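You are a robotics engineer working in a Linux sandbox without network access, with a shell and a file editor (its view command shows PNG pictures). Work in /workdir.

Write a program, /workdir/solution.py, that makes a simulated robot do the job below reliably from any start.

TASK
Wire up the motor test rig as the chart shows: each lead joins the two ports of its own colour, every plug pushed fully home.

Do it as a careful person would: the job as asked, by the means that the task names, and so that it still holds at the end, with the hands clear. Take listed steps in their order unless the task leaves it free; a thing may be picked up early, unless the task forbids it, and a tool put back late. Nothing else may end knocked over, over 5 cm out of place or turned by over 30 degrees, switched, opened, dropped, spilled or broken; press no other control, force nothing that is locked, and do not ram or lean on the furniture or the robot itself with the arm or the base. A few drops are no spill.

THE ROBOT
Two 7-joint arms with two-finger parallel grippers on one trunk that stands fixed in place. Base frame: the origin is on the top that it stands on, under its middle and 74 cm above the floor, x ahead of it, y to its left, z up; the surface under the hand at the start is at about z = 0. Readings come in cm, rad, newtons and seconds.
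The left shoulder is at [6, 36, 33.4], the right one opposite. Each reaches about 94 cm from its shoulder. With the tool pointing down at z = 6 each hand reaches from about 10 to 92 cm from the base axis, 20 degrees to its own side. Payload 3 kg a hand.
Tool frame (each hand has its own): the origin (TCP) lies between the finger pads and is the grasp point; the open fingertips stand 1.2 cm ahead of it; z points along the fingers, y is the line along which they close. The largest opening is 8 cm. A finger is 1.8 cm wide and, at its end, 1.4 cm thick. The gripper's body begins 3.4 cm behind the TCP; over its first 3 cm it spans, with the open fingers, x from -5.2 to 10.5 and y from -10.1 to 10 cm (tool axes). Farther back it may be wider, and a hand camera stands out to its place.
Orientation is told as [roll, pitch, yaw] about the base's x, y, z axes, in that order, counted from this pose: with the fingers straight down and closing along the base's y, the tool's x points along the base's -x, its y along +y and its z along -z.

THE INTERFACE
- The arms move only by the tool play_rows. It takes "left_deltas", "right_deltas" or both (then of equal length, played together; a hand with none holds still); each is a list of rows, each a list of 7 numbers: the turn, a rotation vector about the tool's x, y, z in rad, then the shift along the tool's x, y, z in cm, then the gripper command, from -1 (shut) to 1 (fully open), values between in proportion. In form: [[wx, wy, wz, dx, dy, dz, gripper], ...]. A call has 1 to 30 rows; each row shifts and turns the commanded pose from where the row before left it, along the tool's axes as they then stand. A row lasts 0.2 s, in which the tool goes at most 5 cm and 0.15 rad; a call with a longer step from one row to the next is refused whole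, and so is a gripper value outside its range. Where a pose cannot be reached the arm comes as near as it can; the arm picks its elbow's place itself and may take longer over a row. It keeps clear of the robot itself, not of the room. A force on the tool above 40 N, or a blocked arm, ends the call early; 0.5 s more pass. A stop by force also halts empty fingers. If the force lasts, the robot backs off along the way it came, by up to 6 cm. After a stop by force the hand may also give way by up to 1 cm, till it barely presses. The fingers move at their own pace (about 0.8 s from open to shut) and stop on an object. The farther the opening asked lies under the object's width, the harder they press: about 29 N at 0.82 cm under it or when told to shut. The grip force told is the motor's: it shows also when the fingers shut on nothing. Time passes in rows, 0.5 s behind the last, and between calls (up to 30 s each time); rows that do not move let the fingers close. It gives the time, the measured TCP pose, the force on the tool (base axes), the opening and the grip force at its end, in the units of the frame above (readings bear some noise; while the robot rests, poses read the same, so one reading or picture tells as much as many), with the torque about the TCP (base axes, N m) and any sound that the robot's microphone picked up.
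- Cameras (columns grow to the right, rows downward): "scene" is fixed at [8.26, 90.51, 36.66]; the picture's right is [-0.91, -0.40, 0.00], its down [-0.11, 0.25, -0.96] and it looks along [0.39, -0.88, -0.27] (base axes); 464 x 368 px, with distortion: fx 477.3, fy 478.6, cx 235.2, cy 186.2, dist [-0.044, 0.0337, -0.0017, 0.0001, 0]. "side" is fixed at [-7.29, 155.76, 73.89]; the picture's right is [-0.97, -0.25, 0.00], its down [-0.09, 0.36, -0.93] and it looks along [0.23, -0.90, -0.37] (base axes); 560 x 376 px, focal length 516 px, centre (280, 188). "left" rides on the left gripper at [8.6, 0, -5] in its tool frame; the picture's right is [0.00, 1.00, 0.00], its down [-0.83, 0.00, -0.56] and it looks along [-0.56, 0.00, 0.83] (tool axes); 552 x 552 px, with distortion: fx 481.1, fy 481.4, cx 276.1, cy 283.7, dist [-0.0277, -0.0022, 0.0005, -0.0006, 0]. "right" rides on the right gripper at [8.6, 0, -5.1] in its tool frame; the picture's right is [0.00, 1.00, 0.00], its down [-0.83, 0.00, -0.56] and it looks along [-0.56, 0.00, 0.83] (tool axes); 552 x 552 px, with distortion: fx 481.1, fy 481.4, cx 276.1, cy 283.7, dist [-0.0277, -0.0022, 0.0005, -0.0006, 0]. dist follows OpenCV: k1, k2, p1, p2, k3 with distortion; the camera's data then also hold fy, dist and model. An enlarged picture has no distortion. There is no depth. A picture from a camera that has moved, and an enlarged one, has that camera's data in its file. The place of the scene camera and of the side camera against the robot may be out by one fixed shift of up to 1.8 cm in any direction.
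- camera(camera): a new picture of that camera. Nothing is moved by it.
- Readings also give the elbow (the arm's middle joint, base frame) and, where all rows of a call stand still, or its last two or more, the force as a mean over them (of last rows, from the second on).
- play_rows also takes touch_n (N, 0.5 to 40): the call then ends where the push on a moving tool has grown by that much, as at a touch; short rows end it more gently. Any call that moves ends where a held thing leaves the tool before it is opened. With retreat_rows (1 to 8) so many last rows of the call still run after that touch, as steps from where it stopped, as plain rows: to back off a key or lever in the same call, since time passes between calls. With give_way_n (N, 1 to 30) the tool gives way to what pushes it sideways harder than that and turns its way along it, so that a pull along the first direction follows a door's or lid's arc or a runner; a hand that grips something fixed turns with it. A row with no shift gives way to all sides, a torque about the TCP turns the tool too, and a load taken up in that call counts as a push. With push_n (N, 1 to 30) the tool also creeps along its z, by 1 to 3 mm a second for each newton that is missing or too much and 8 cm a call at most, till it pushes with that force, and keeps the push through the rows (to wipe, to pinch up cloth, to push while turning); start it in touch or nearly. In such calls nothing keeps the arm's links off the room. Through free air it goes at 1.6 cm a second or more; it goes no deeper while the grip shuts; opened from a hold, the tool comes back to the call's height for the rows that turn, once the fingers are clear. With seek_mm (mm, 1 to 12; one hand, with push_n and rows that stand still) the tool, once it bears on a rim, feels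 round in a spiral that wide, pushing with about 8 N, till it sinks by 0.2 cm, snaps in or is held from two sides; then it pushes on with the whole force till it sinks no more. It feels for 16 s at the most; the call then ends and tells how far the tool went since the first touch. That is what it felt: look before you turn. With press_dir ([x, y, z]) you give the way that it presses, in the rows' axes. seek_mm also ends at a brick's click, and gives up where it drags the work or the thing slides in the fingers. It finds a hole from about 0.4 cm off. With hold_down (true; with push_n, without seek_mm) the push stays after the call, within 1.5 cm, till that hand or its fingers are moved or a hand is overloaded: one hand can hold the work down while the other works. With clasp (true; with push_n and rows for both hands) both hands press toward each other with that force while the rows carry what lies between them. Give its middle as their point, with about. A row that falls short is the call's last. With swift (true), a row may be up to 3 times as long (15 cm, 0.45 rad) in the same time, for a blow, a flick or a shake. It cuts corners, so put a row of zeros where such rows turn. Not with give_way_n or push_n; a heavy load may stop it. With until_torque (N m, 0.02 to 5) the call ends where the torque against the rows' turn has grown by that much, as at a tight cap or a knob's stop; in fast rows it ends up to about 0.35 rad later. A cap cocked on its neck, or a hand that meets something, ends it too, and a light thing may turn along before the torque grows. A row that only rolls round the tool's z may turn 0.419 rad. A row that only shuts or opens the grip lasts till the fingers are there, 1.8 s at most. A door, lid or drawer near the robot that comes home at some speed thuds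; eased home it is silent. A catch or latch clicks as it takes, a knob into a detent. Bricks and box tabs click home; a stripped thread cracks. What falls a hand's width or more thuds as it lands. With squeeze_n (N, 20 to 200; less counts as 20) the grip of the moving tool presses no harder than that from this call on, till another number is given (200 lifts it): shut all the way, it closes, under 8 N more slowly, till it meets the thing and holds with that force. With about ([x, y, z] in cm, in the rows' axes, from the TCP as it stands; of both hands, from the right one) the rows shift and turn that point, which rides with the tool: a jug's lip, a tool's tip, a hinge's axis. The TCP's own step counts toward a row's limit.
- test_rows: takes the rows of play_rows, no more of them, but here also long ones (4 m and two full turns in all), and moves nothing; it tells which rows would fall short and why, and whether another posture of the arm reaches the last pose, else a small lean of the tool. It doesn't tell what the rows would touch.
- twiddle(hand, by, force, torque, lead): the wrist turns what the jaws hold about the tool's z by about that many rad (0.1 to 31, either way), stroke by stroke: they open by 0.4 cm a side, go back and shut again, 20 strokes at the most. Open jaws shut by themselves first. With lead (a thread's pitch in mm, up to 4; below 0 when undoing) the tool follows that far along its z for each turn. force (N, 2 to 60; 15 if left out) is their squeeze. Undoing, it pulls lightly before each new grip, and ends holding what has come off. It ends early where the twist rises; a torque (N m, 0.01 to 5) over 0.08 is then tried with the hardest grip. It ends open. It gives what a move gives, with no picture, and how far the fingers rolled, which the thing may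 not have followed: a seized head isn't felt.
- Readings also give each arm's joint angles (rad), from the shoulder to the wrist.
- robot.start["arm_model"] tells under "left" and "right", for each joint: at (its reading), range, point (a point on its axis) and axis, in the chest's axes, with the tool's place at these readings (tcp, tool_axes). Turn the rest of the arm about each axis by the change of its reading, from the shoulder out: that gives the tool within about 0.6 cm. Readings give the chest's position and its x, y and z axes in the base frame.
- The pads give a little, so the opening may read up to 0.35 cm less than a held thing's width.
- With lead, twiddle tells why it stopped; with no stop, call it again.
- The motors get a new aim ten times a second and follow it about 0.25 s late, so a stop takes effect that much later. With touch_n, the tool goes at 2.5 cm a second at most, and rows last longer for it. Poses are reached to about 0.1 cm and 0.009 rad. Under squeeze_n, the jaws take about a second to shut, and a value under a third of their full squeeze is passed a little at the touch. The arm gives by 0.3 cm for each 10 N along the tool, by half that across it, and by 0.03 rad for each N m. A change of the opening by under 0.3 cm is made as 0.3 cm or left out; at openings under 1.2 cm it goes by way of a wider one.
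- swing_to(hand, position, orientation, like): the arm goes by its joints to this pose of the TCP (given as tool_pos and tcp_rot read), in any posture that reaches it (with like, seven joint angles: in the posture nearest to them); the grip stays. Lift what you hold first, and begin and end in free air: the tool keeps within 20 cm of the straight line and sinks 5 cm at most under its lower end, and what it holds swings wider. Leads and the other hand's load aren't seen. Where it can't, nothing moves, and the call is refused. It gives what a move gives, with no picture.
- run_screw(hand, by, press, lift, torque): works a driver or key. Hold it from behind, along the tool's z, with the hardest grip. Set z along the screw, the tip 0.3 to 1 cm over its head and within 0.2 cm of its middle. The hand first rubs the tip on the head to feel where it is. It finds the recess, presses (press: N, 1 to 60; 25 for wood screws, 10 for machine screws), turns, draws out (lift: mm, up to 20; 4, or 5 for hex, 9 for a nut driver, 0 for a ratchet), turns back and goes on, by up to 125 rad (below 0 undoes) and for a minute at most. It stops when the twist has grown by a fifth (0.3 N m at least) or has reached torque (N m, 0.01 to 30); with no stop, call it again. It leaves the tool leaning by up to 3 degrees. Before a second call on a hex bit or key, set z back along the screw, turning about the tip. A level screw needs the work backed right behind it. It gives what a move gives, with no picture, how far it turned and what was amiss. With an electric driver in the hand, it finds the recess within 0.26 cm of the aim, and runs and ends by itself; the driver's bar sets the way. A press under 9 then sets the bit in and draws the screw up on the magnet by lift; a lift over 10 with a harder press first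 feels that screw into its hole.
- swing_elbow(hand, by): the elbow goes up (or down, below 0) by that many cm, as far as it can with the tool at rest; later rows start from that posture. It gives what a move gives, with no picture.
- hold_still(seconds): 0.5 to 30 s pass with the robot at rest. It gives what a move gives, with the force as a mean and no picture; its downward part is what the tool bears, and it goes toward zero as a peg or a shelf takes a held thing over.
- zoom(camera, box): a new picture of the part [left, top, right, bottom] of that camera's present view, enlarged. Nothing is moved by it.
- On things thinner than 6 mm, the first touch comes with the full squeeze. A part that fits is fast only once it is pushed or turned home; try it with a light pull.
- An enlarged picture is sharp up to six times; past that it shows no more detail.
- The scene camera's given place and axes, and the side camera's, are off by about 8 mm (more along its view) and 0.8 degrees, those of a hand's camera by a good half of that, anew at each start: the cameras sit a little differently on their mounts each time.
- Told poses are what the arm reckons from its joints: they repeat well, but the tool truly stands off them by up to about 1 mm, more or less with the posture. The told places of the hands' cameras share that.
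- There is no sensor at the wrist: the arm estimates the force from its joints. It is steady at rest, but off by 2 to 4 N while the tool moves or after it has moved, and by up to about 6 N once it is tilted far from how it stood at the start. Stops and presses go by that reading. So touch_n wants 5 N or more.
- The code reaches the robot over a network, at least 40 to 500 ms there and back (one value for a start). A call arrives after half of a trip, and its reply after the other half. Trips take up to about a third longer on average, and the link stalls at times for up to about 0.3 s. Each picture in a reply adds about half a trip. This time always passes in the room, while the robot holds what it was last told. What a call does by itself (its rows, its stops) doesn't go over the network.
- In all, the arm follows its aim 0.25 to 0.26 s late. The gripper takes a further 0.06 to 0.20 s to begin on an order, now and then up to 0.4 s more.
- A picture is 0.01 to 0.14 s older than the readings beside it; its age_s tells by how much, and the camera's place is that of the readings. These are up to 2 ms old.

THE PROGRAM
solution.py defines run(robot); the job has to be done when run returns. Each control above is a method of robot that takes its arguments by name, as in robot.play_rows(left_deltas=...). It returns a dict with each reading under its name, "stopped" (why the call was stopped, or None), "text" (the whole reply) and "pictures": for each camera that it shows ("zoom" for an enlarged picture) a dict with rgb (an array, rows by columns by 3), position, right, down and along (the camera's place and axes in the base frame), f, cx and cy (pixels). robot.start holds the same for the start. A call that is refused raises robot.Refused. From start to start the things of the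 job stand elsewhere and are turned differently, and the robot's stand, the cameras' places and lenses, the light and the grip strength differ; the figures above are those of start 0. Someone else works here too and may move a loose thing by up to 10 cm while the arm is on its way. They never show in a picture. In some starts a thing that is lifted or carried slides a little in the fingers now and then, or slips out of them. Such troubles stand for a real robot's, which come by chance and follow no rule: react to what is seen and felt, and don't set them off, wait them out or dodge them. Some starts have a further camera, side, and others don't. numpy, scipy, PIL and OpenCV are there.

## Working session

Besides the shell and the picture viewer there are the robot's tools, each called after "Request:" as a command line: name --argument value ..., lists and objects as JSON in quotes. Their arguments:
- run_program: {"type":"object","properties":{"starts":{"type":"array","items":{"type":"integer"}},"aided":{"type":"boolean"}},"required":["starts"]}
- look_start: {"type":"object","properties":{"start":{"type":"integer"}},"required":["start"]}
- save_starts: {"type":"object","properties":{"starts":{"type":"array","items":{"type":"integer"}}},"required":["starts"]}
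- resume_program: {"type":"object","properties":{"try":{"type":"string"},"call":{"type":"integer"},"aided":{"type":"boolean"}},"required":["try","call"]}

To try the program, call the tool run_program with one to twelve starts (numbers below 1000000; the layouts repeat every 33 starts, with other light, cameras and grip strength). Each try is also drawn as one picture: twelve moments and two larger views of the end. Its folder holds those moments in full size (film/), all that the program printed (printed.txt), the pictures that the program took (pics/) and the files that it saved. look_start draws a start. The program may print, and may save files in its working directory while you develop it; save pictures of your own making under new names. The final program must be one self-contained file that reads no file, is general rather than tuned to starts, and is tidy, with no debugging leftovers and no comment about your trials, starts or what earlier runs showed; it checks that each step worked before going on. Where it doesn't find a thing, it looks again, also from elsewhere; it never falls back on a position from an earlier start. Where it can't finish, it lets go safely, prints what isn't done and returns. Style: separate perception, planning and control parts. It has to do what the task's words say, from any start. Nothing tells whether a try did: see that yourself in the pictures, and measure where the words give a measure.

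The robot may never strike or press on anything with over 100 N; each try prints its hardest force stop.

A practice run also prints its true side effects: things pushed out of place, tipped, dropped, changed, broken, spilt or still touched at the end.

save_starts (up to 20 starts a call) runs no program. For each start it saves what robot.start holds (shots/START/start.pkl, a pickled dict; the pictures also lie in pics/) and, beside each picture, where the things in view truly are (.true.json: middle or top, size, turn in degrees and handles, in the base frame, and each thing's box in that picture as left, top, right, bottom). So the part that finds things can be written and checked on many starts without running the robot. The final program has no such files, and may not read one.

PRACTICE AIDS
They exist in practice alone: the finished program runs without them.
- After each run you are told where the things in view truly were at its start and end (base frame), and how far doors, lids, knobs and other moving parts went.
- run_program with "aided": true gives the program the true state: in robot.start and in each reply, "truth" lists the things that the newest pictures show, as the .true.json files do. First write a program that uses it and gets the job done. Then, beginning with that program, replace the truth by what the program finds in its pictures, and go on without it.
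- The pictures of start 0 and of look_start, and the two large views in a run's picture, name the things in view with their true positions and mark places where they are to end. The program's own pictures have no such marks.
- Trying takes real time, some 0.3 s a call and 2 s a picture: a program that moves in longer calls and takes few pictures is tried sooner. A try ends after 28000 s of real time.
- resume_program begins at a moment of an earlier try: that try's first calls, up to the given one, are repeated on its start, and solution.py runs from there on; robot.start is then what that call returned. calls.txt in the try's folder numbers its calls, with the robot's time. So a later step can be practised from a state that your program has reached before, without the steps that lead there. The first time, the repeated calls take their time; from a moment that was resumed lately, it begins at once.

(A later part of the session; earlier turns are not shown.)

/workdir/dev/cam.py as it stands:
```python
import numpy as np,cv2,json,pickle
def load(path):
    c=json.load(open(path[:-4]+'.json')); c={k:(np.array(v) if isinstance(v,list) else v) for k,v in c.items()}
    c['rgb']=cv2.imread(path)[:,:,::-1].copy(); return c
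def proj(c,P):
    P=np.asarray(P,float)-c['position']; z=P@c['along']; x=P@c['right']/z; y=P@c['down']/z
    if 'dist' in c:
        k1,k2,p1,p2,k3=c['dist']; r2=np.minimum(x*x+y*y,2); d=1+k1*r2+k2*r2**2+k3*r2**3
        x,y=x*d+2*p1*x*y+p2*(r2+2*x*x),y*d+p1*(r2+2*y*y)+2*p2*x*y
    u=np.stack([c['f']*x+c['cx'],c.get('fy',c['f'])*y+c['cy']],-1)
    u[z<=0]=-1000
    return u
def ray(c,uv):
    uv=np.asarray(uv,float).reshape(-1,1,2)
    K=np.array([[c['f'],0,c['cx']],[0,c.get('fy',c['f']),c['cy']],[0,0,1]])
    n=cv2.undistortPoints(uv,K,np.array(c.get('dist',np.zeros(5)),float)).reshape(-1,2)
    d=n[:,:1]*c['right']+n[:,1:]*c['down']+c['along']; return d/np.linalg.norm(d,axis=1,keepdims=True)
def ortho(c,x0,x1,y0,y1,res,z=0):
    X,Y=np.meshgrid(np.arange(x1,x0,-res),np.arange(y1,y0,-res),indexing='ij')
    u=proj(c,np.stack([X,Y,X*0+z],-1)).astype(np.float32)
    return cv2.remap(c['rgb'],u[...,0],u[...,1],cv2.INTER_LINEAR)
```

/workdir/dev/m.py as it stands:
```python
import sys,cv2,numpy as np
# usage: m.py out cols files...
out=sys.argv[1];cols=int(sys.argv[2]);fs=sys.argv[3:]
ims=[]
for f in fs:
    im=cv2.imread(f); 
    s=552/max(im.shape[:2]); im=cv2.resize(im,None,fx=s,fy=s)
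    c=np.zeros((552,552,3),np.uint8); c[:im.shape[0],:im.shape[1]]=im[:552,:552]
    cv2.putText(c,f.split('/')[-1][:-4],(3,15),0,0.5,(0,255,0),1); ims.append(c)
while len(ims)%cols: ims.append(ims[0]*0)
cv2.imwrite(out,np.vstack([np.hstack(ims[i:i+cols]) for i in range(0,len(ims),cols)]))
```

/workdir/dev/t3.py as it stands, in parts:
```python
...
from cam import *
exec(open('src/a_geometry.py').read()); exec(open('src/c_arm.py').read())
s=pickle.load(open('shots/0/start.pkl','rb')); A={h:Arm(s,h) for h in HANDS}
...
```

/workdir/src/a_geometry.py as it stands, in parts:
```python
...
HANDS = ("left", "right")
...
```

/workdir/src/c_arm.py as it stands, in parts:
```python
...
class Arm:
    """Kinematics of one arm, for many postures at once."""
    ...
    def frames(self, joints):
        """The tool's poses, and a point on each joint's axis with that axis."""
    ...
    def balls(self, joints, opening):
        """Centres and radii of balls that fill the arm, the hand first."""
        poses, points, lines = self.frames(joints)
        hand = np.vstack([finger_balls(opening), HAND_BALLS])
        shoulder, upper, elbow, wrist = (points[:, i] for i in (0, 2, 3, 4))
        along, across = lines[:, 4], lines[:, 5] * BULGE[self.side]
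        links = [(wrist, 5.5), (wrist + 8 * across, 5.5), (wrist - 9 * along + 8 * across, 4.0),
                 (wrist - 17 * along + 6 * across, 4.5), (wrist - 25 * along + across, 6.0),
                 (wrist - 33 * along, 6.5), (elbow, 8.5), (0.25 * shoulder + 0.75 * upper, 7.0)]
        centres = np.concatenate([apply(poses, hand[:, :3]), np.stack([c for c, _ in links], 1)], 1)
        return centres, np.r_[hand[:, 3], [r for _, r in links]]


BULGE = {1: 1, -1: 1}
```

View /workdir/start0/pics/000_scene.png

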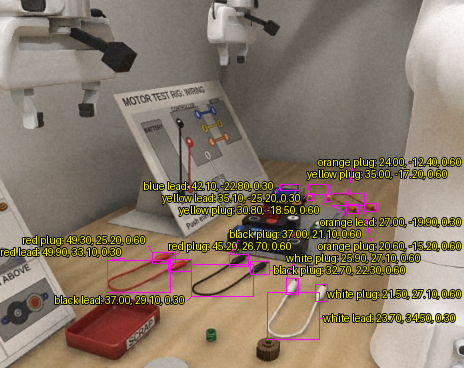

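View /workdir/start0/pics/000_right.png

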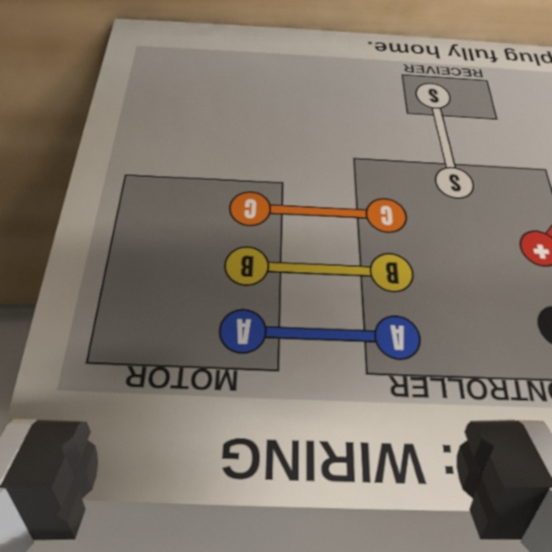

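```bash
cd /workdir && ls runs/004_start0/pics runs/007_start0/pics runs/015_start0/pics runs/020_start0/pics | grep -v json | tr '\n' ' '; python3 dev/m.py dev/a.png 3 $(ls runs/004_start0/pics/*.png | grep -v 000_ | head -9); cat shots/0/pics/*scene*.true.json | head -c 3500
```

```text
runs/004_start0/pics: 000_left.png 000_right.png 000_scene.png 000_side.png 003_left.png 006_left.png 008_left.png 009_zoom.png 010_zoom.png 011_zoom.png 012_zoom.png 013_zoom.png 014_zoom.png 015_zoom.png 018_left.png 019_zoom.png 021_left.png 022_zoom.png 026_right.png 027_zoom.png  runs/007_start0/pics: 000_left.png 000_right.png 000_scene.png 000_side.png 005_left.png 008_left.png 012_left.png 015_left.png 019_left.png 022_left.png 026_left.png 029_left.png 034_right.png 038_right.png 041_right.png 045_right.png 048_right.png 052_right.png 056_right.png 059_right.png  runs/015_start0/pics: 000_left.png 000_right.png 000_scene.png 000_side.png 020_side.png 027_side.png 028_scene.png  runs/020_start0/pics: 000_left.png 000_right.png 000_scene.png 000_side.png {"time_s": 0.0, "things": [{"name": "red lead", "centre": [49.9, 33.1, 0.3], "corners": [[46.0, 28.8, 0.6], [50.1, 27.3, 0.6], [52.9, 35.9, 0.2], [49.4, 37.2, 0.2]], "top_z": 0.6, "box": [107, 260, 170, 292]}, {"name": "red plug", "centre": [45.2, 26.7, 0.6], "size": [1.1, 1.1, 4.7], "yaw": 162.0, "tilt": 90, "foot_top_z": [0.0, 1.1], "box": [168, 259, 191, 271]}, {"name": "red plug", "centre": [49.3, 25.2, 0.6], "size": [1.1, 1.1, 4.7], "yaw": 162.0, "tilt": 90, "foot_top_z": [0.0, 1.1], "box": [152, 252, 175, 263]}, {"name": "black lead", "centre": [37.0, 29.1, 0.3], "corners": [[33.4, 24.5, 0.6], [37.6, 23.2, 0.6], [39.8, 32.5, 0.2], [36.6, 33.1, 0.2]], "top_z": 0.6, "box": [191, 264, 253, 296]}, {"name": "black plug", "centre":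 [32.7, 22.3, 0.6], "size": [1.1, 1.1, 4.7], "yaw": 165.0, "tilt": 90, "foot_top_z": [0.0, 1.1], "box": [250, 261, 269, 274]}, {"name": "black plug", "centre": [37.0, 21.1, 0.6], "size": [1.1, 1.1, 4.7], "yaw": 166.0, "tilt": 90, "foot_top_z": [0.0, 1.1], "box": [229, 254, 248, 266]}, {"name": "blue lead", "centre": [42.1, -22.8, 0.3], "corners": [[39.5, -17.6, 0.6], [40.7, -27.0, 0.2], [43.7, -27.0, 0.2], [43.9, -17.3, 0.6]], "top_z": 0.6, "box": [280, 184, 299, 190]}, {"name": "yellow lead", "centre": [35.1, -25.2, 0.3], "corners": [[31.4, -20.6, 0.6], [34.6, -29.5, 0.2], [37.3, -28.7, 0.2], [35.7, -19.4, 0.6]], "top_z": 0.6, "box": [307, 184, 328, 194]}, {"name": "yellow plug", "centre": [30.8, -18.5, 0.6], "size": [1.1, 1.1, 4.7], "yaw": -162.0, "tilt": 90, "foot_top_z": [0.0, 1.1], "box": [326, 194, 331, 201]}, {"name": "yellow plug", "centre": [35.0, -17.2, 0.6], "size": [1.1, 1.1, 4.7], "yaw": -162.0, "tilt": 90, "foot_top_z": [0.0, 1.1], "box": [307, 193, 312, 200]}, {"name": "orange lead", "centre": [27.0, -19.9, 0.3], "corners": [[21.9, -16.9, 0.6], [28.2, -24.0, 0.2], [30.4, -22.3, 0.2], [25.4, -14.2, 0.6]], "top_z": 0.6, "box": [331, 193, 364, 205]}, {"name": "orange plug", "centre": [20.6, -15.2, 0.6], "size": [1.1, 1.1, 4.7], "yaw": -140.0, "tilt": 90, "foot_top_z": [0.0, 1.1], "box": [364, 203, 376, 211]}, {"name": "orange plug", "centre": [24.0, -12.4, 0.6], "size": [1.1, 1.1, 4.7], "yaw": -140.0, "tilt": 90, "foot_top_z": [0.0, 1.1], "box": [346, 204, 358, 213]}, {"name": "white lead", "centre": [23.7, 34.5, 0.3], "corners": [[22.5, 38.6, 0.2], [21.5, 29.1, 0.6], [25.9, 29.1, 0.6], [25.4, 38.6, 0.2]], "top_z": 0.6, "box": [267, 292, 319, 339]}, {"name": "white plug", "centre": [21.5, 27.1, 0.6], "size": [1.2, 1.2, 4.2], "yaw": -129.0, "tilt": 90, "foot_top_z":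 [0.0, 1.2], "box": [315, 284, 327, 301]}, {"name": "white plug", "centre": [25.9, 27.1, 0.6], "size": [1.2, 1.2, 4.2], "yaw": -163.0, "tilt": 90, "foot_top_z": [0.0, 1.2], "box": [286, 278, 298, 294]}]}
```

View /workdir/dev/a.png

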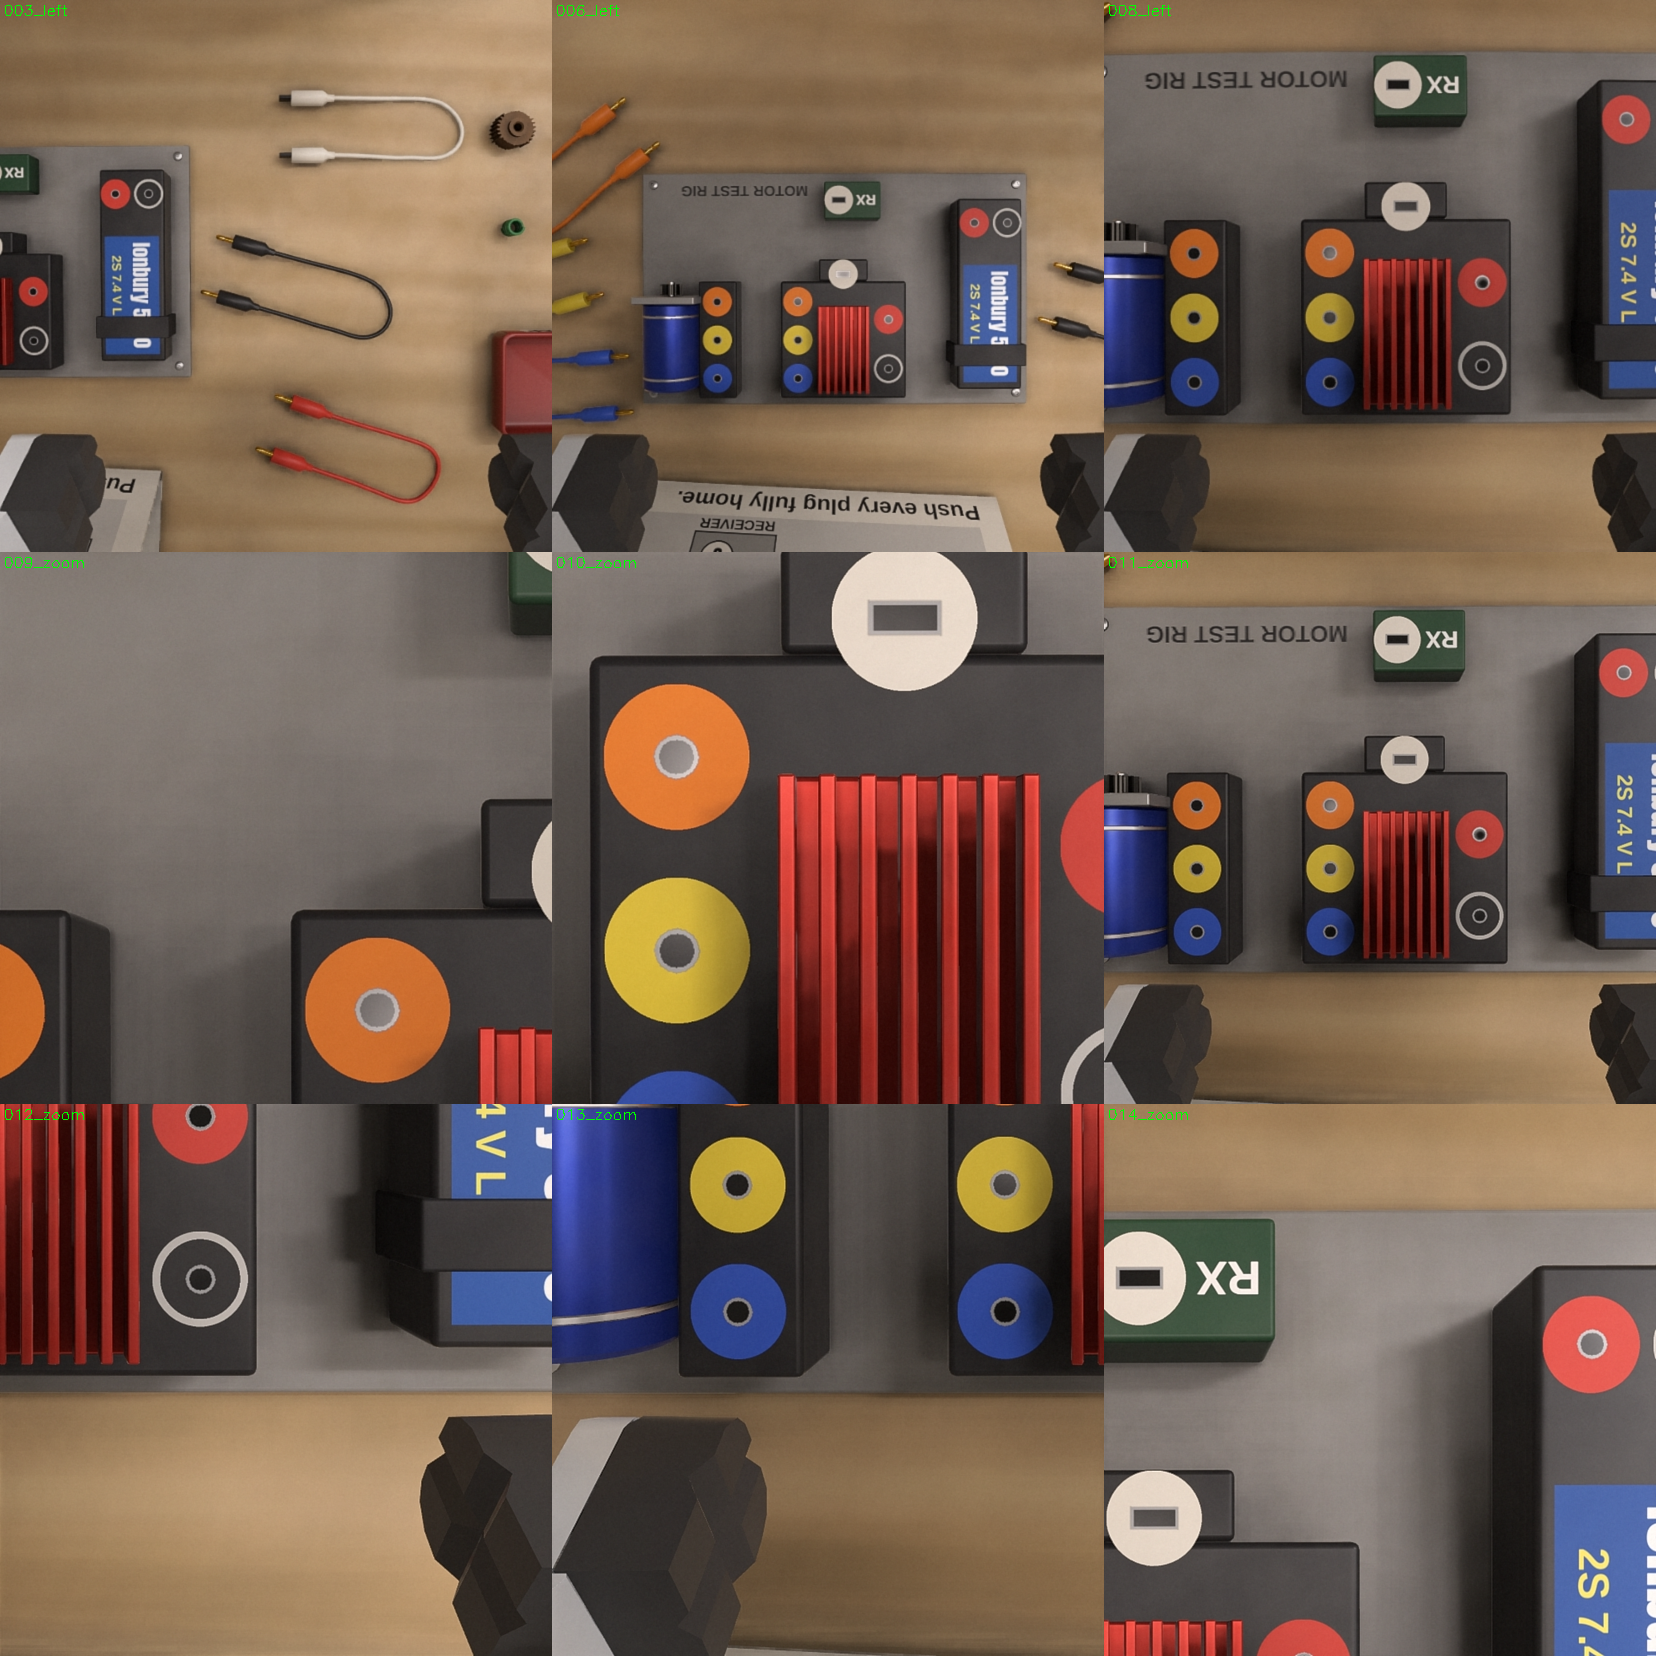

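```bash
cd /workdir && python3 - <<'E'
import re
s=open('src/c_arm.py').read()
s=s.replace("along, across = lines[:, 4], lines[:, 5] * BULGE[self.side]","along, across = -self.side * lines[:, 4], -lines[:, 5]")
s=s.replace("\n\n\nBULGE = {1: 1, -1: 1}","")
open('src/c_arm.py','w').write(s)
E
tail -3 src/c_arm.py; python3 dev/t3.py | tail -16
```

```text
                 (wrist - 33 * along, 6.5), (elbow, 8.5), (0.25 * shoulder + 0.75 * upper, 7.0)]
        centres = np.concatenate([apply(poses, hand[:, :3]), np.stack([c for c, _ in links], 1)], 1)
        return centres, np.r_[hand[:, 3], [r for _, r in links]]
135 [ 0.84  0.36  0.01  2.42  0.67  0.42 -2.13] 0.0
150 [ 0.84  0.37 -0.    2.39  0.56  0.5  -2.29] 0.0
165 [ 0.84  0.38 -0.01  2.36  0.45  0.57 -2.45] 0.0
[[ 0.    0.   -1.  ]
 [-0.16  0.99  0.  ]
 [ 0.19  0.03 -0.98]
 [-0.16  0.99  0.  ]
 [-0.77 -0.12  0.63]
 [-0.16  0.99 -0.  ]
 [ 0.    0.    1.  ]] [[ 0.    0.    1.  ]
 [-0.31  0.95  0.  ]
 [-0.07 -0.02  1.  ]
 [-0.4   0.92 -0.01]
 [ 0.79  0.34 -0.51]
 [-0.39  0.92  0.  ]
 [ 0.    0.   -1.  ]]
```

View /workdir/dev/a.png

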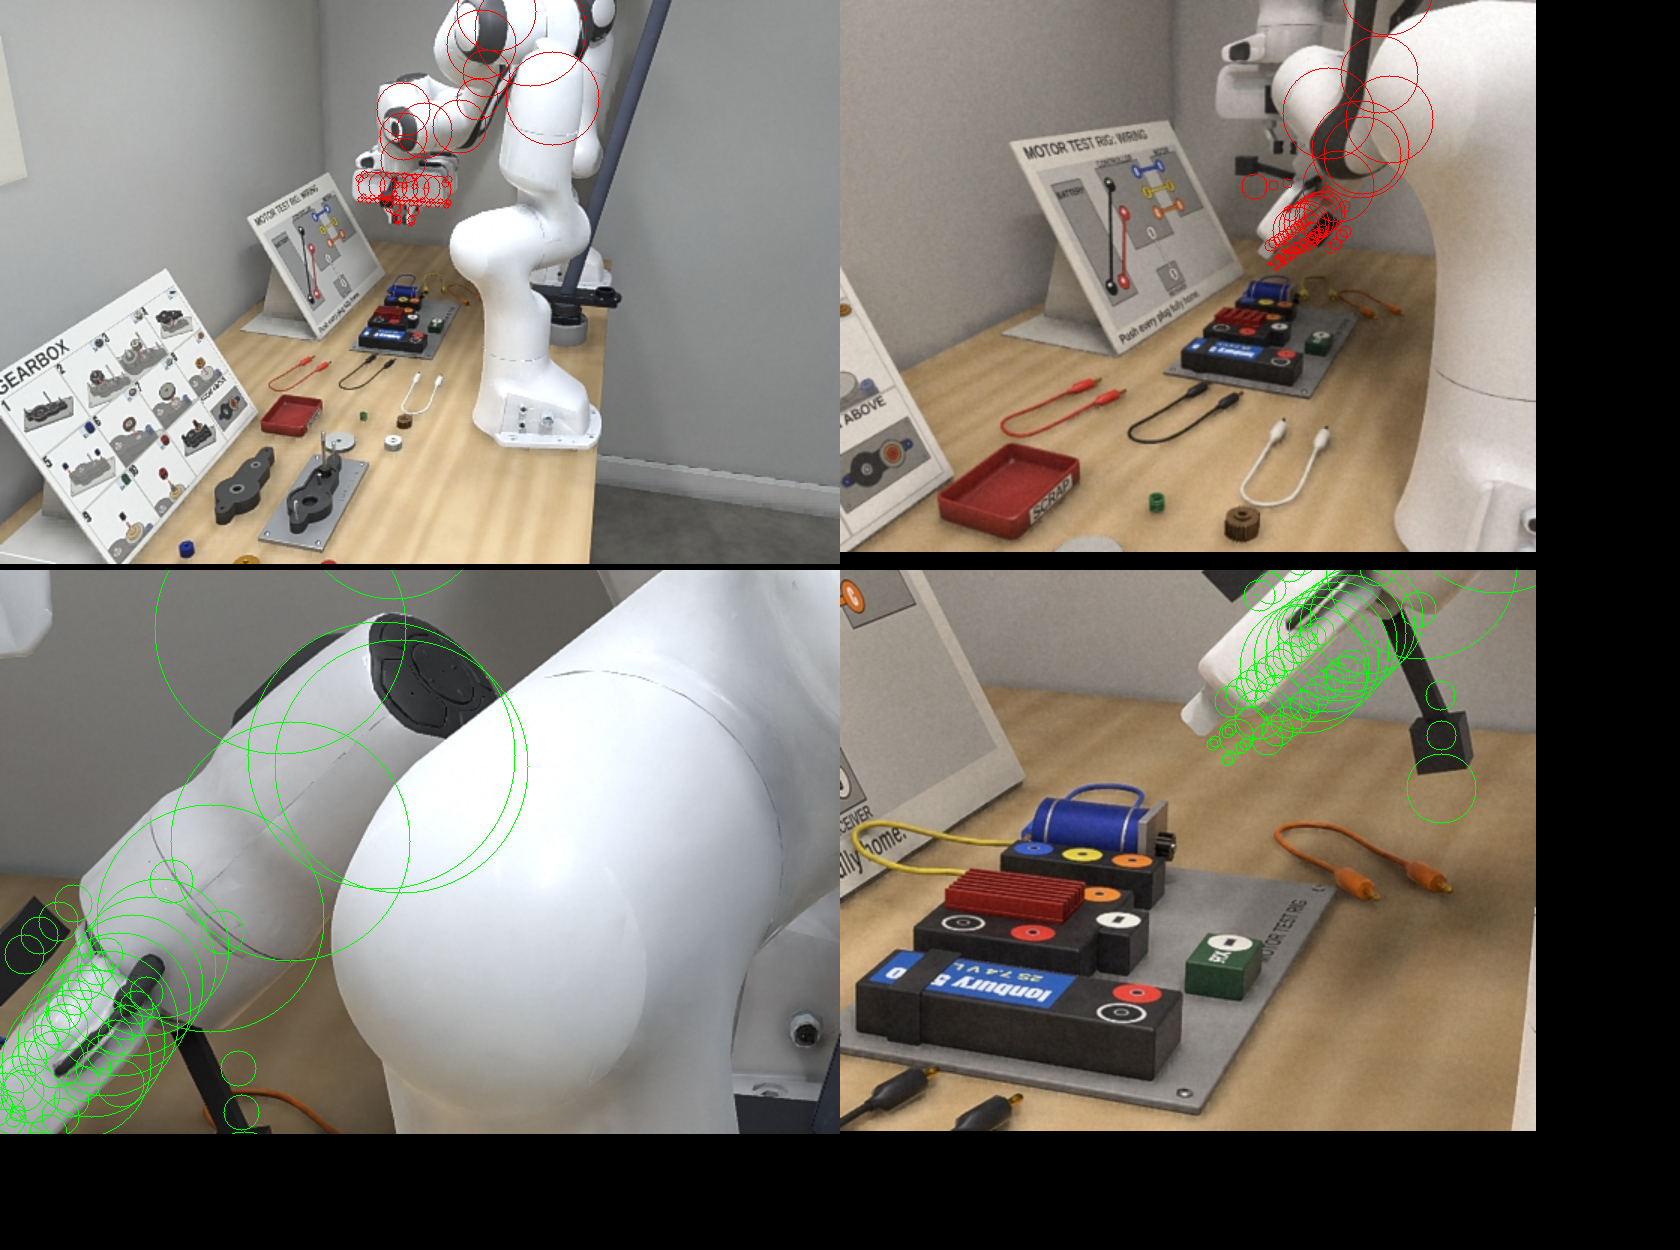

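```bash
cd /workdir && cat > dev/t4.py <<'E'
import sys; sys.path.insert(0,'dev')
from cam import *
exec(open('src/a_geometry.py').read()); exec(open('src/c_arm.py').read())
s=pickle.load(open('shots/0/start.pkl','rb')); A={h:Arm(s,h) for h in HANDS}
def draw(f,h,q,box,k):
    c=load(f); im=cv2.resize(c['rgb'][:,:,::-1],None,fx=k,fy=k,interpolation=cv2.INTER_CUBIC)
    T,P,L=A[h].frames(np.array([q])); w=P[0,4]
    for p,col in ((w,(0,0,255)),(w+10*L[0,5],(0,255,0)),(w-10*L[0,5],(255,0,0)),(P[0,3],(0,255,255)),(T[0,:3,3],(255,0,255)),(P[0,6],(0,128,255))):
        cv2.circle(im,tuple((proj(c,p[None])[0]*k).astype(int)),6,col,2)
    return im[box[1]*k:box[3]*k,box[0]*k:box[2]*k]
a=draw('runs/015_start0/pics/020_side.png','left',[0.73,-0.17,0.11,2.5,0.03,0.81,-0.75],(220,0,420,200),4)
b=draw('runs/015_start0/pics/028_scene.png','left',[0.73,0.2,0.22,2.48,-1.45,0.53,-0.88],(240,0,440,200),4)
cv2.imwrite('dev/a.png',np.hstack([a,b]))
E
python3 dev/t4.py
```

```text
(no output)
```

View /workdir/dev/a.png

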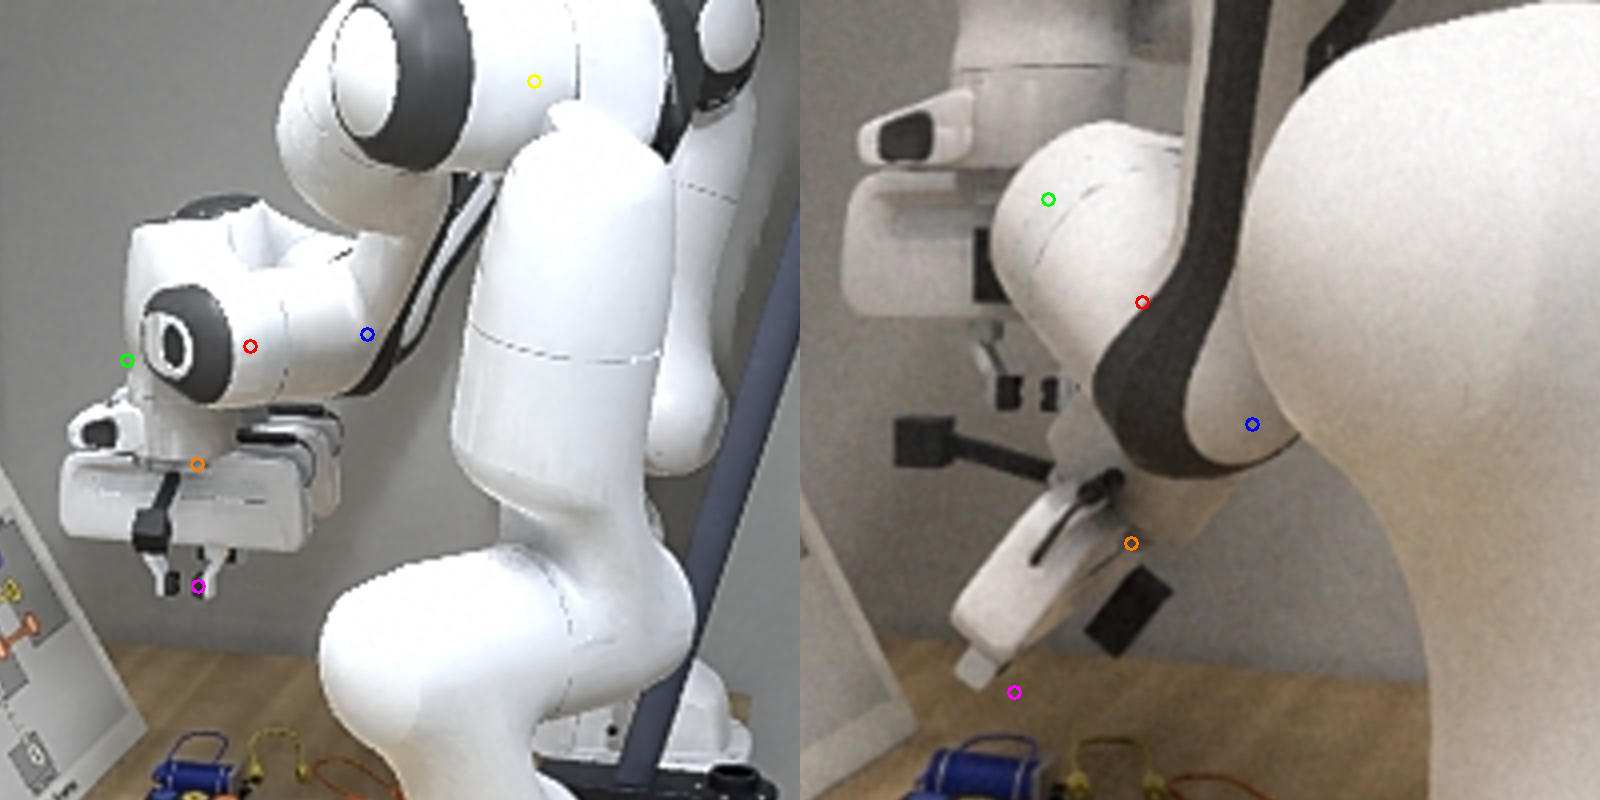

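```bash
cd /workdir && cat >> dev/t4.py <<'E'
ims=[]
for k in range(33):
    s=pickle.load(open(f'shots/{k}/start.pkl','rb'))
    if 'side' in s['pictures'] and len(ims)<2:
        A={h:Arm(s,h) for h in HANDS}
        ims.append(draw(f'shots/{k}/pics/000_side.png','right',s['right_joint angles'],(200,0,400,200),4))
A={h:Arm(pickle.load(open('shots/0/start.pkl','rb')),h) for h in HANDS}
cv2.imwrite('dev/a.png',np.hstack(ims))
E
python3 dev/t4.py; ls runs/01[0-9]*/film | head -30; grep -h "swing right\|right t=" runs/016*/printed.txt runs/014*/printed.txt | tail -12 | cut -c1-200
```

```text
runs/010_start0/film:
00_0s.png
01_0s.png
02_7s.png
03_7s.png
04_7s.png
05_12s.png
06_12s.png
07_20s.png
08_20s.png
09_20s.png
10_20s.png
11_20s.png

runs/011_start0/film:
00_0s.png
01_7s.png
02_7s.png
03_12s.png
04_20s.png
05_26s.png
06_26s.png
07_32s.png
08_37s.png
09_43s.png
10_43s.png
11_46s.png

runs/012_start0/film:
00_15s.png
push 3.70 right t=500.8 [28.7  12.31 21.81] [ -0.11 -42.11 -32.43] F=[1.2, 0.5, 1.3] w=1.01 q=[-0.63 -0.71  1.86  2.13 -0.04  0.98  1.83] SHORT [ 0.52 -1.46 17.78 -0.   -0.    0.04] 
push 3.55 right t=502.3 [28.71 12.31 21.81] [ -0.11 -42.11 -32.43] F=[1.5, 0.4, 1.2] w=1.01 q=[-0.63 -0.71  1.86  2.13 -0.04  0.98  1.83] SHORT [ 0.53 -1.46 17.93 -0.   -0.    0.04] 
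pull right t=503.2 [28.7  12.31 21.97] [ -0.11 -42.11 -32.31] F=[1.7, 0.5, 0.7] w=1.01 q=[-0.62 -0.71  1.85  2.13 -0.04  0.98  1.83]  
pull right t=504.0 [28.74 12.32 22.11] [ -0.11 -42.11 -32.89] F=[1.8, 1.1, 0.5] w=1.01 q=[-0.62 -0.71  1.85  2.13 -0.04  0.99  1.84]  
pull right t=504.8 [28.72 12.3  22.25] [ -0.11 -42.   -32.37] F=[1.1, 1.0, 0.2] w=1.01 q=[-0.62 -0.71  1.85  2.13 -0.04  0.98  1.83]  
pull right t=505.5 [28.73 12.29 22.46] [ -0.11 -42.   -32.37] F=[1.4, 0.9, 0.1] w=1.01 q=[-0.61 -0.7   1.84  2.13 -0.04  0.99  1.83]  
pull right t=506.3 [28.69 12.36 22.5 ] [  0.   -42.51 -32.49] F=[1.6, 1.1, -0.1] w=1.01 q=[-0.61 -0.71  1.84  2.13 -0.04  0.99  1.83]  
pull right t=507.1 [28.62 12.29 22.76] [  0.11 -42.4  -32.49] F=[2.3, 1.6, -0.1] w=1.01 q=[-0.61 -0.71  1.83  2.13 -0.05  0.99  1.83]  
pull right t=507.9 [28.81 12.34 22.89] [ -0.11 -41.71 -32.37] F=[2.4, 2.1, -0.6] w=1.01 q=[-0.6  -0.72  1.83  2.13 -0.02  0.99  1.81]  
pull right t=508.6 [28.7  12.31 22.97] [ -0.52 -42.11 -32.09] F=[2.9, 2.6, 0.2] w=1.01 q=[-0.61 -0.7   1.84  2.13 -0.05  1.    1.83]  
pull right t=509.5 [28.64 12.26 23.14] [  0.   -42.28 -32.72] F=[2.5, 2.2, 0.6] w=1.01 q=[-0.59 -0.72  1.82  2.13 -0.03  1.    1.81]  
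pull right t=510.3 [28.75 12.3  23.32] [  0.   -42.28 -32.77] F=[2.1, 2.4, 0.4] w=1.01 q=[-0.59 -0.72  1.82  2.12 -0.03  1.01  1.81]  
```

View /workdir/dev/a.png

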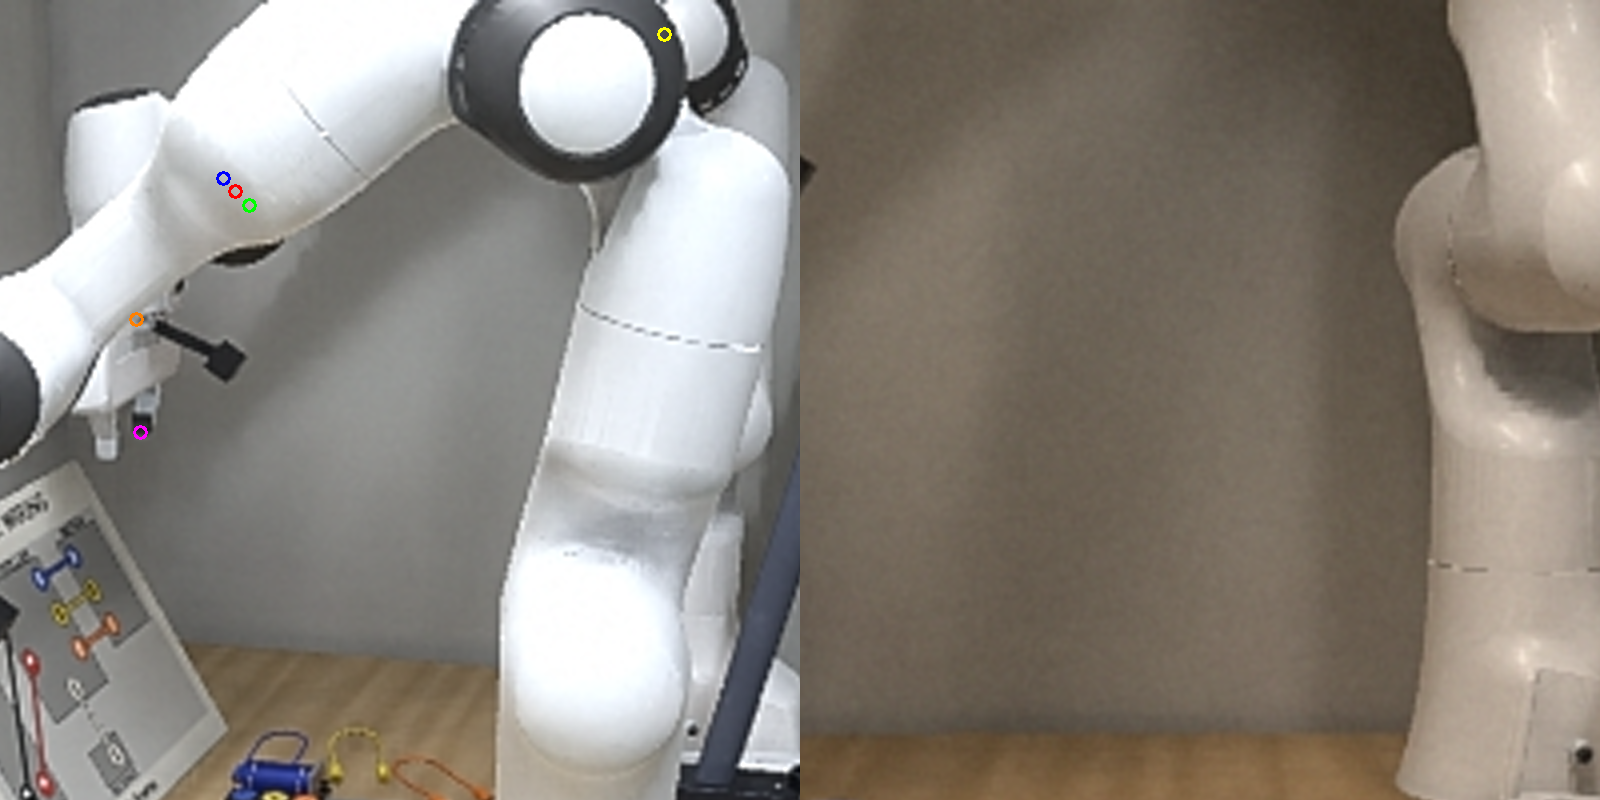

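```bash
cd /workdir && cat > dev/truths.py <<'E'
import json,glob,numpy as np,collections
def things(k):
    T={}
    for f in glob.glob(f'/workdir/shots/{k}/pics/*.true.json'):
        for t in json.load(open(f))['things']: T[(t['name'],tuple(t.get('centre',t.get('top',()))))]=t
    return list(T.values())
if __name__=='__main__':
    np.set_printoptions(precision=1,suppress=True,linewidth=160)
    D=collections.defaultdict(list)
    for k in range(33):
        for t in things(k): D[t['name']].append(t)
    for n,L in D.items():
        C=np.array([t['centre'] for t in L if 'centre' in t])
        print(n,len(L),C.min(0) if len(C) else '',C.max(0) if len(C) else '',{tuple(t.get('size',())) for t in L} if len({tuple(t.get('size',())) for t in L})<4 else 'many', (min(t.get('yaw',0) for t in L),max(t.get('yaw',0) for t in L)))
        if n.endswith('lead'):
            print('   len',np.sort([np.linalg.norm(np.array(t['corners'])[:,None,:2]-np.array(t['corners'])[None,:,:2],axis=2).max() for t in L])[[0,len(L)//2,-1]])
E
python3 dev/truths.py; python3 - <<'E'
import pickle,numpy as np
for k in range(33):
    s=pickle.load(open(f'/workdir/shots/{k}/start.pkl','rb')); print(k,s['left_tool_pos'],s['right_tool_pos'],s['left_tcp_rot'],s['chest position'],list(s['pictures']))
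E
```

```text
red lead 33 [36.6 25.3  0.3] [50.6 35.3  0.4] {()} (0, 0)
   len [ 9.9 10.  10.1]
red plug 66 [34.  17.4  0.6] [51.7 29.8  0.6] {(1.1, 1.1, 4.7)} (-178.0, 177.0)
black lead 33 [19.1 21.   0.3] [41.1 35.4  0.5] {()} (0, 0)
   len [10.2 10.3 10.4]
black plug 66 [19.6 13.1  0.6] [39.6 28.8  0.6] {(1.1, 1.1, 4.7)} (-180.0, 180.0)
blue lead 33 [ 31.5 -34.4   0.3] [ 55.3 -19.8   0.5] {()} (0, 0)
   len [10.2 10.3 10.5]
yellow lead 33 [ 22.6 -30.1   0.3] [ 43.6 -19.9   0.4] {()} (0, 0)
   len [10.1 10.2 10.9]
yellow plug 66 [ 18.4 -22.7   0.6] [ 45.5 -12.9   0.6] {(1.1, 1.1, 4.7)} (-178.0, 175.0)
orange lead 33 [  6.9 -32.    0.3] [ 30.8 -10.4   0.5] {()} (0, 0)
   len [10.1 10.2 10.3]
orange plug 66 [  2.9 -25.1   0.6] [28.3 -2.7  0.6] {(1.1, 1.1, 4.7)} (-178.0, 179.0)
white lead 33 [ 4.4 16.8  0.3] [35.2 34.6  0.3] {()} (0, 0)
   len [10.2 10.3 10.4]
white plug 7 [15.3 10.4  0.6] [34.7 28.9  0.6] {(1.2, 1.2, 4.2)} (-176.0, -39.0)
blue plug 58 [ 28.8 -28.    0.6] [ 54.1 -12.2   0.6] {(1.1, 1.1, 4.7)} (-176.0, 179.0)
wiring chart 1 [58.5  2.8 13.3] [58.5  2.8 13.3] {(42.0, 19.3, 26.5)} (-94.0, -94.0)
0 [51.21, 43.37, 27.44] [53.7, -15.19, 32.37] [0.0, 0.002, 0.0] [0.01, 0.0, 33.41] ['scene', 'right', 'left', 'side']
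1 [53.51, 38.69, 27.54] [56.96, -19.88, 29.22] [0.0, 0.0, -0.002] [-0.0, 0.0, 33.39] ['scene', 'right', 'left', 'side']
2 [55.4, 37.92, 25.85] [53.59, -5.41, 33.44] [0.0, 0.0, 0.0] [-0.02, -0.0, 33.41] ['scene', 'right', 'left', 'side']
3 [59.67, 33.49, 25.57] [62.9, -12.99, 31.09] [0.0, 0.0, 0.0] [-0.0, 0.01, 33.4] ['scene', 'right', 'left', 'side']
4 [53.98, 27.57, 27.84] [63.35, -19.43, 36.08] [0.0, 0.0, 0.003] [-0.01, 0.02, 33.41] ['scene', 'right', 'left', 'side']
5 [58.82, 32.26, 33.34] [60.49, -24.78, 34.57] [0.004, 0.002, -0.002] [0.0, -0.01, 33.4] ['scene', 'right', 'left', 'side']
6 [51.05, 38.82, 28.01] [52.87, -7.69, 31.6] [0.0, 0.0, -0.002] [-0.01, -0.01, 33.39] ['scene', 'right', 'left', 'side']
7 [45.68, 35.12, 35.06] [59.47, -11.45, 28.56] [0.0, 0.0, 0.0] [-0.01, -0.01, 33.41] ['scene', 'right', 'left', 'side']
8 [52.42, 39.16, 31.88] [63.2, -9.84, 31.47] [0.0, 0.0, 0.0] [-0.01, -0.01, 33.4] ['scene', 'right', 'left', 'side']
9 [61.34, 29.93, 26.26] [49.07, -17.92, 30.67] [0.0, 0.0, 0.0] [0.01, -0.0, 33.39] ['scene', 'right', 'left', 'side']
10 [51.94, 26.46, 25.73] [67.6, -15.92, 32.5] [0.0, 0.002, 0.002] [0.02, -0.0, 33.4] ['scene', 'right', 'left', 'side']
11 [53.34, 36.6, 33.55] [53.61, -16.29, 26.98] [0.002, 0.0, 0.0] [-0.0, -0.01, 33.4] ['scene', 'right', 'left', 'side']
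12 [45.96, 31.89, 30.51] [65.22, -20.92, 29.86] [0.0, 0.0, 0.0] [-0.01, 0.0, 33.41] ['scene', 'right', 'left', 'side']
13 [56.16, 28.63, 33.49] [53.38, -14.01, 33.99] [0.0, 0.0, 0.0] [0.01, 0.0, 33.41] ['scene', 'right', 'left', 'side']
14 [52.65, 31.06, 29.68] [54.58, -15.28, 34.32] [0.0, 0.0, 0.002] [0.0, -0.01, 33.41] ['scene', 'right', 'left', 'side']
15 [49.13, 31.36, 28.38] [59.3, -12.72, 26.71] [0.0, 0.0, 0.002] [-0.01, 0.02, 33.4] ['scene', 'right', 'left', 'side']
16 [56.39, 36.49, 27.0] [67.04, -16.88, 30.97] [0.0, 0.0, -0.002] [-0.0, -0.01, 33.39] ['scene', 'right', 'left', 'side']
17 [50.01, 29.27, 27.47] [54.64, -16.9, 35.44] [0.0, 0.0, 0.002] [-0.0, 0.0, 33.41] ['scene', 'right', 'left', 'side']
18 [45.67, 32.34, 31.81] [59.01, -12.16, 33.14] [0.0, 0.0, 0.0] [0.01, -0.01, 33.4] ['scene', 'right', 'left', 'side']
19 [50.9, 43.77, 26.45] [53.6, -13.6, 30.28] [-0.002, 0.003, 0.004] [-0.01, -0.0, 33.39] ['scene', 'right', 'left', 'side']
20 [54.19, 36.25, 27.68] [54.99, -10.44, 33.06] [0.0, 0.0, 0.0] [-0.01, -0.0, 33.4] ['scene', 'right', 'left', 'side']
21 [46.08, 28.56, 30.79] [55.0, -14.68, 26.48] [0.0, 0.0, 0.0] [0.0, 0.01, 33.4] ['scene', 'right', 'left', 'side']
22 [47.47, 38.47, 28.89] [64.99, -10.56, 28.7] [0.0, 0.0, 0.002] [0.0, -0.02, 33.4] ['scene', 'right', 'left', 'side']
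23 [53.03, 33.84, 32.4] [66.21, -11.36, 30.51] [0.0, 0.0, 0.0] [0.0, -0.02, 33.39] ['scene', 'right', 'left', 'side']
24 [52.99, 41.27, 29.81] [55.17, -16.55, 30.38] [0.0, 0.0, 0.0] [0.0, -0.01, 33.41] ['scene', 'right', 'left', 'side']
25 [51.86, 27.4, 34.39] [63.86, -21.73, 36.08] [0.0, 0.0, 0.0] [-0.01, 0.01, 33.39] ['scene', 'right', 'left', 'side']
26 [57.91, 37.32, 30.36] [52.06, -7.61, 35.66] [0.0, 0.0, 0.002] [-0.01, 0.01, 33.39] ['scene', 'right', 'left', 'side']
27 [51.01, 32.7, 25.98] [53.39, -6.81, 33.5] [0.002, -0.005, 0.0] [0.0, -0.0, 33.4] ['scene', 'right', 'left', 'side']
28 [54.97, 34.14, 26.33] [59.64, -6.8, 27.09] [0.0, -0.002, 0.002] [0.01, -0.0, 33.4] ['scene', 'right', 'left', 'side']
29 [48.77, 40.94, 27.85] [54.3, -13.39, 29.7] [0.0, 0.0, 0.002] [-0.0, -0.0, 33.4] ['scene', 'right', 'left', 'side']
30 [55.96, 37.19, 27.36] [60.31, -12.73, 26.34] [0.0, 0.0, 0.0] [-0.0, 0.01, 33.4] ['scene', 'right', 'left', 'side']
31 [52.91, 41.49, 29.22] [56.1, -14.69, 36.24] [0.002, -0.002, -0.002] [-0.01, -0.01, 33.41] ['scene', 'right', 'left', 'side']
32 [51.59, 42.1, 36.19] [57.96, -6.64, 31.36] [0.0, 0.0, 0.002] [0.0, 0.01, 33.4] ['scene', 'right', 'left', 'side']
```

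```bash
cd /workdir && cat > dev/maps.py <<'E'
import sys; sys.path.insert(0,'dev')
from truths import *
import cv2
col=dict(red=(0,0,255),black=(0,0,0),white=(150,150,150),blue=(255,0,0),yellow=(0,200,220),orange=(0,128,255))
ims=[]
for k in range(33):
    im=np.full((200,280,3),255,np.uint8); f=lambda p:(int(140-p[1]*3),int(185-p[0]*3))
    for c in ((0,0,5),(6,36,9),(6,-36,9)): cv2.circle(im,f(c),c[2]*3,(200,200,200),-1)
    for t in things(k):
        c=t['name'].split()[0]
        if t['name'].endswith('lead'): cv2.polylines(im,[np.array([f(p) for p in t['corners']])],True,col[c],1)
        if t['name'].endswith('plug'): cv2.circle(im,f(t['centre']),3,col[c],-1)
    cv2.putText(im,str(k),(3,15),0,.5,(0,0,0)); cv2.rectangle(im,(0,0),(279,199),(0,0,0)); ims.append(im)
while len(ims)%6: ims.append(ims[0]*0)
cv2.imwrite('dev/a.png',np.vstack([np.hstack(ims[i:i+6]) for i in range(0,len(ims),6)]))
E
python3 dev/maps.py
```

```text
(no output)
```

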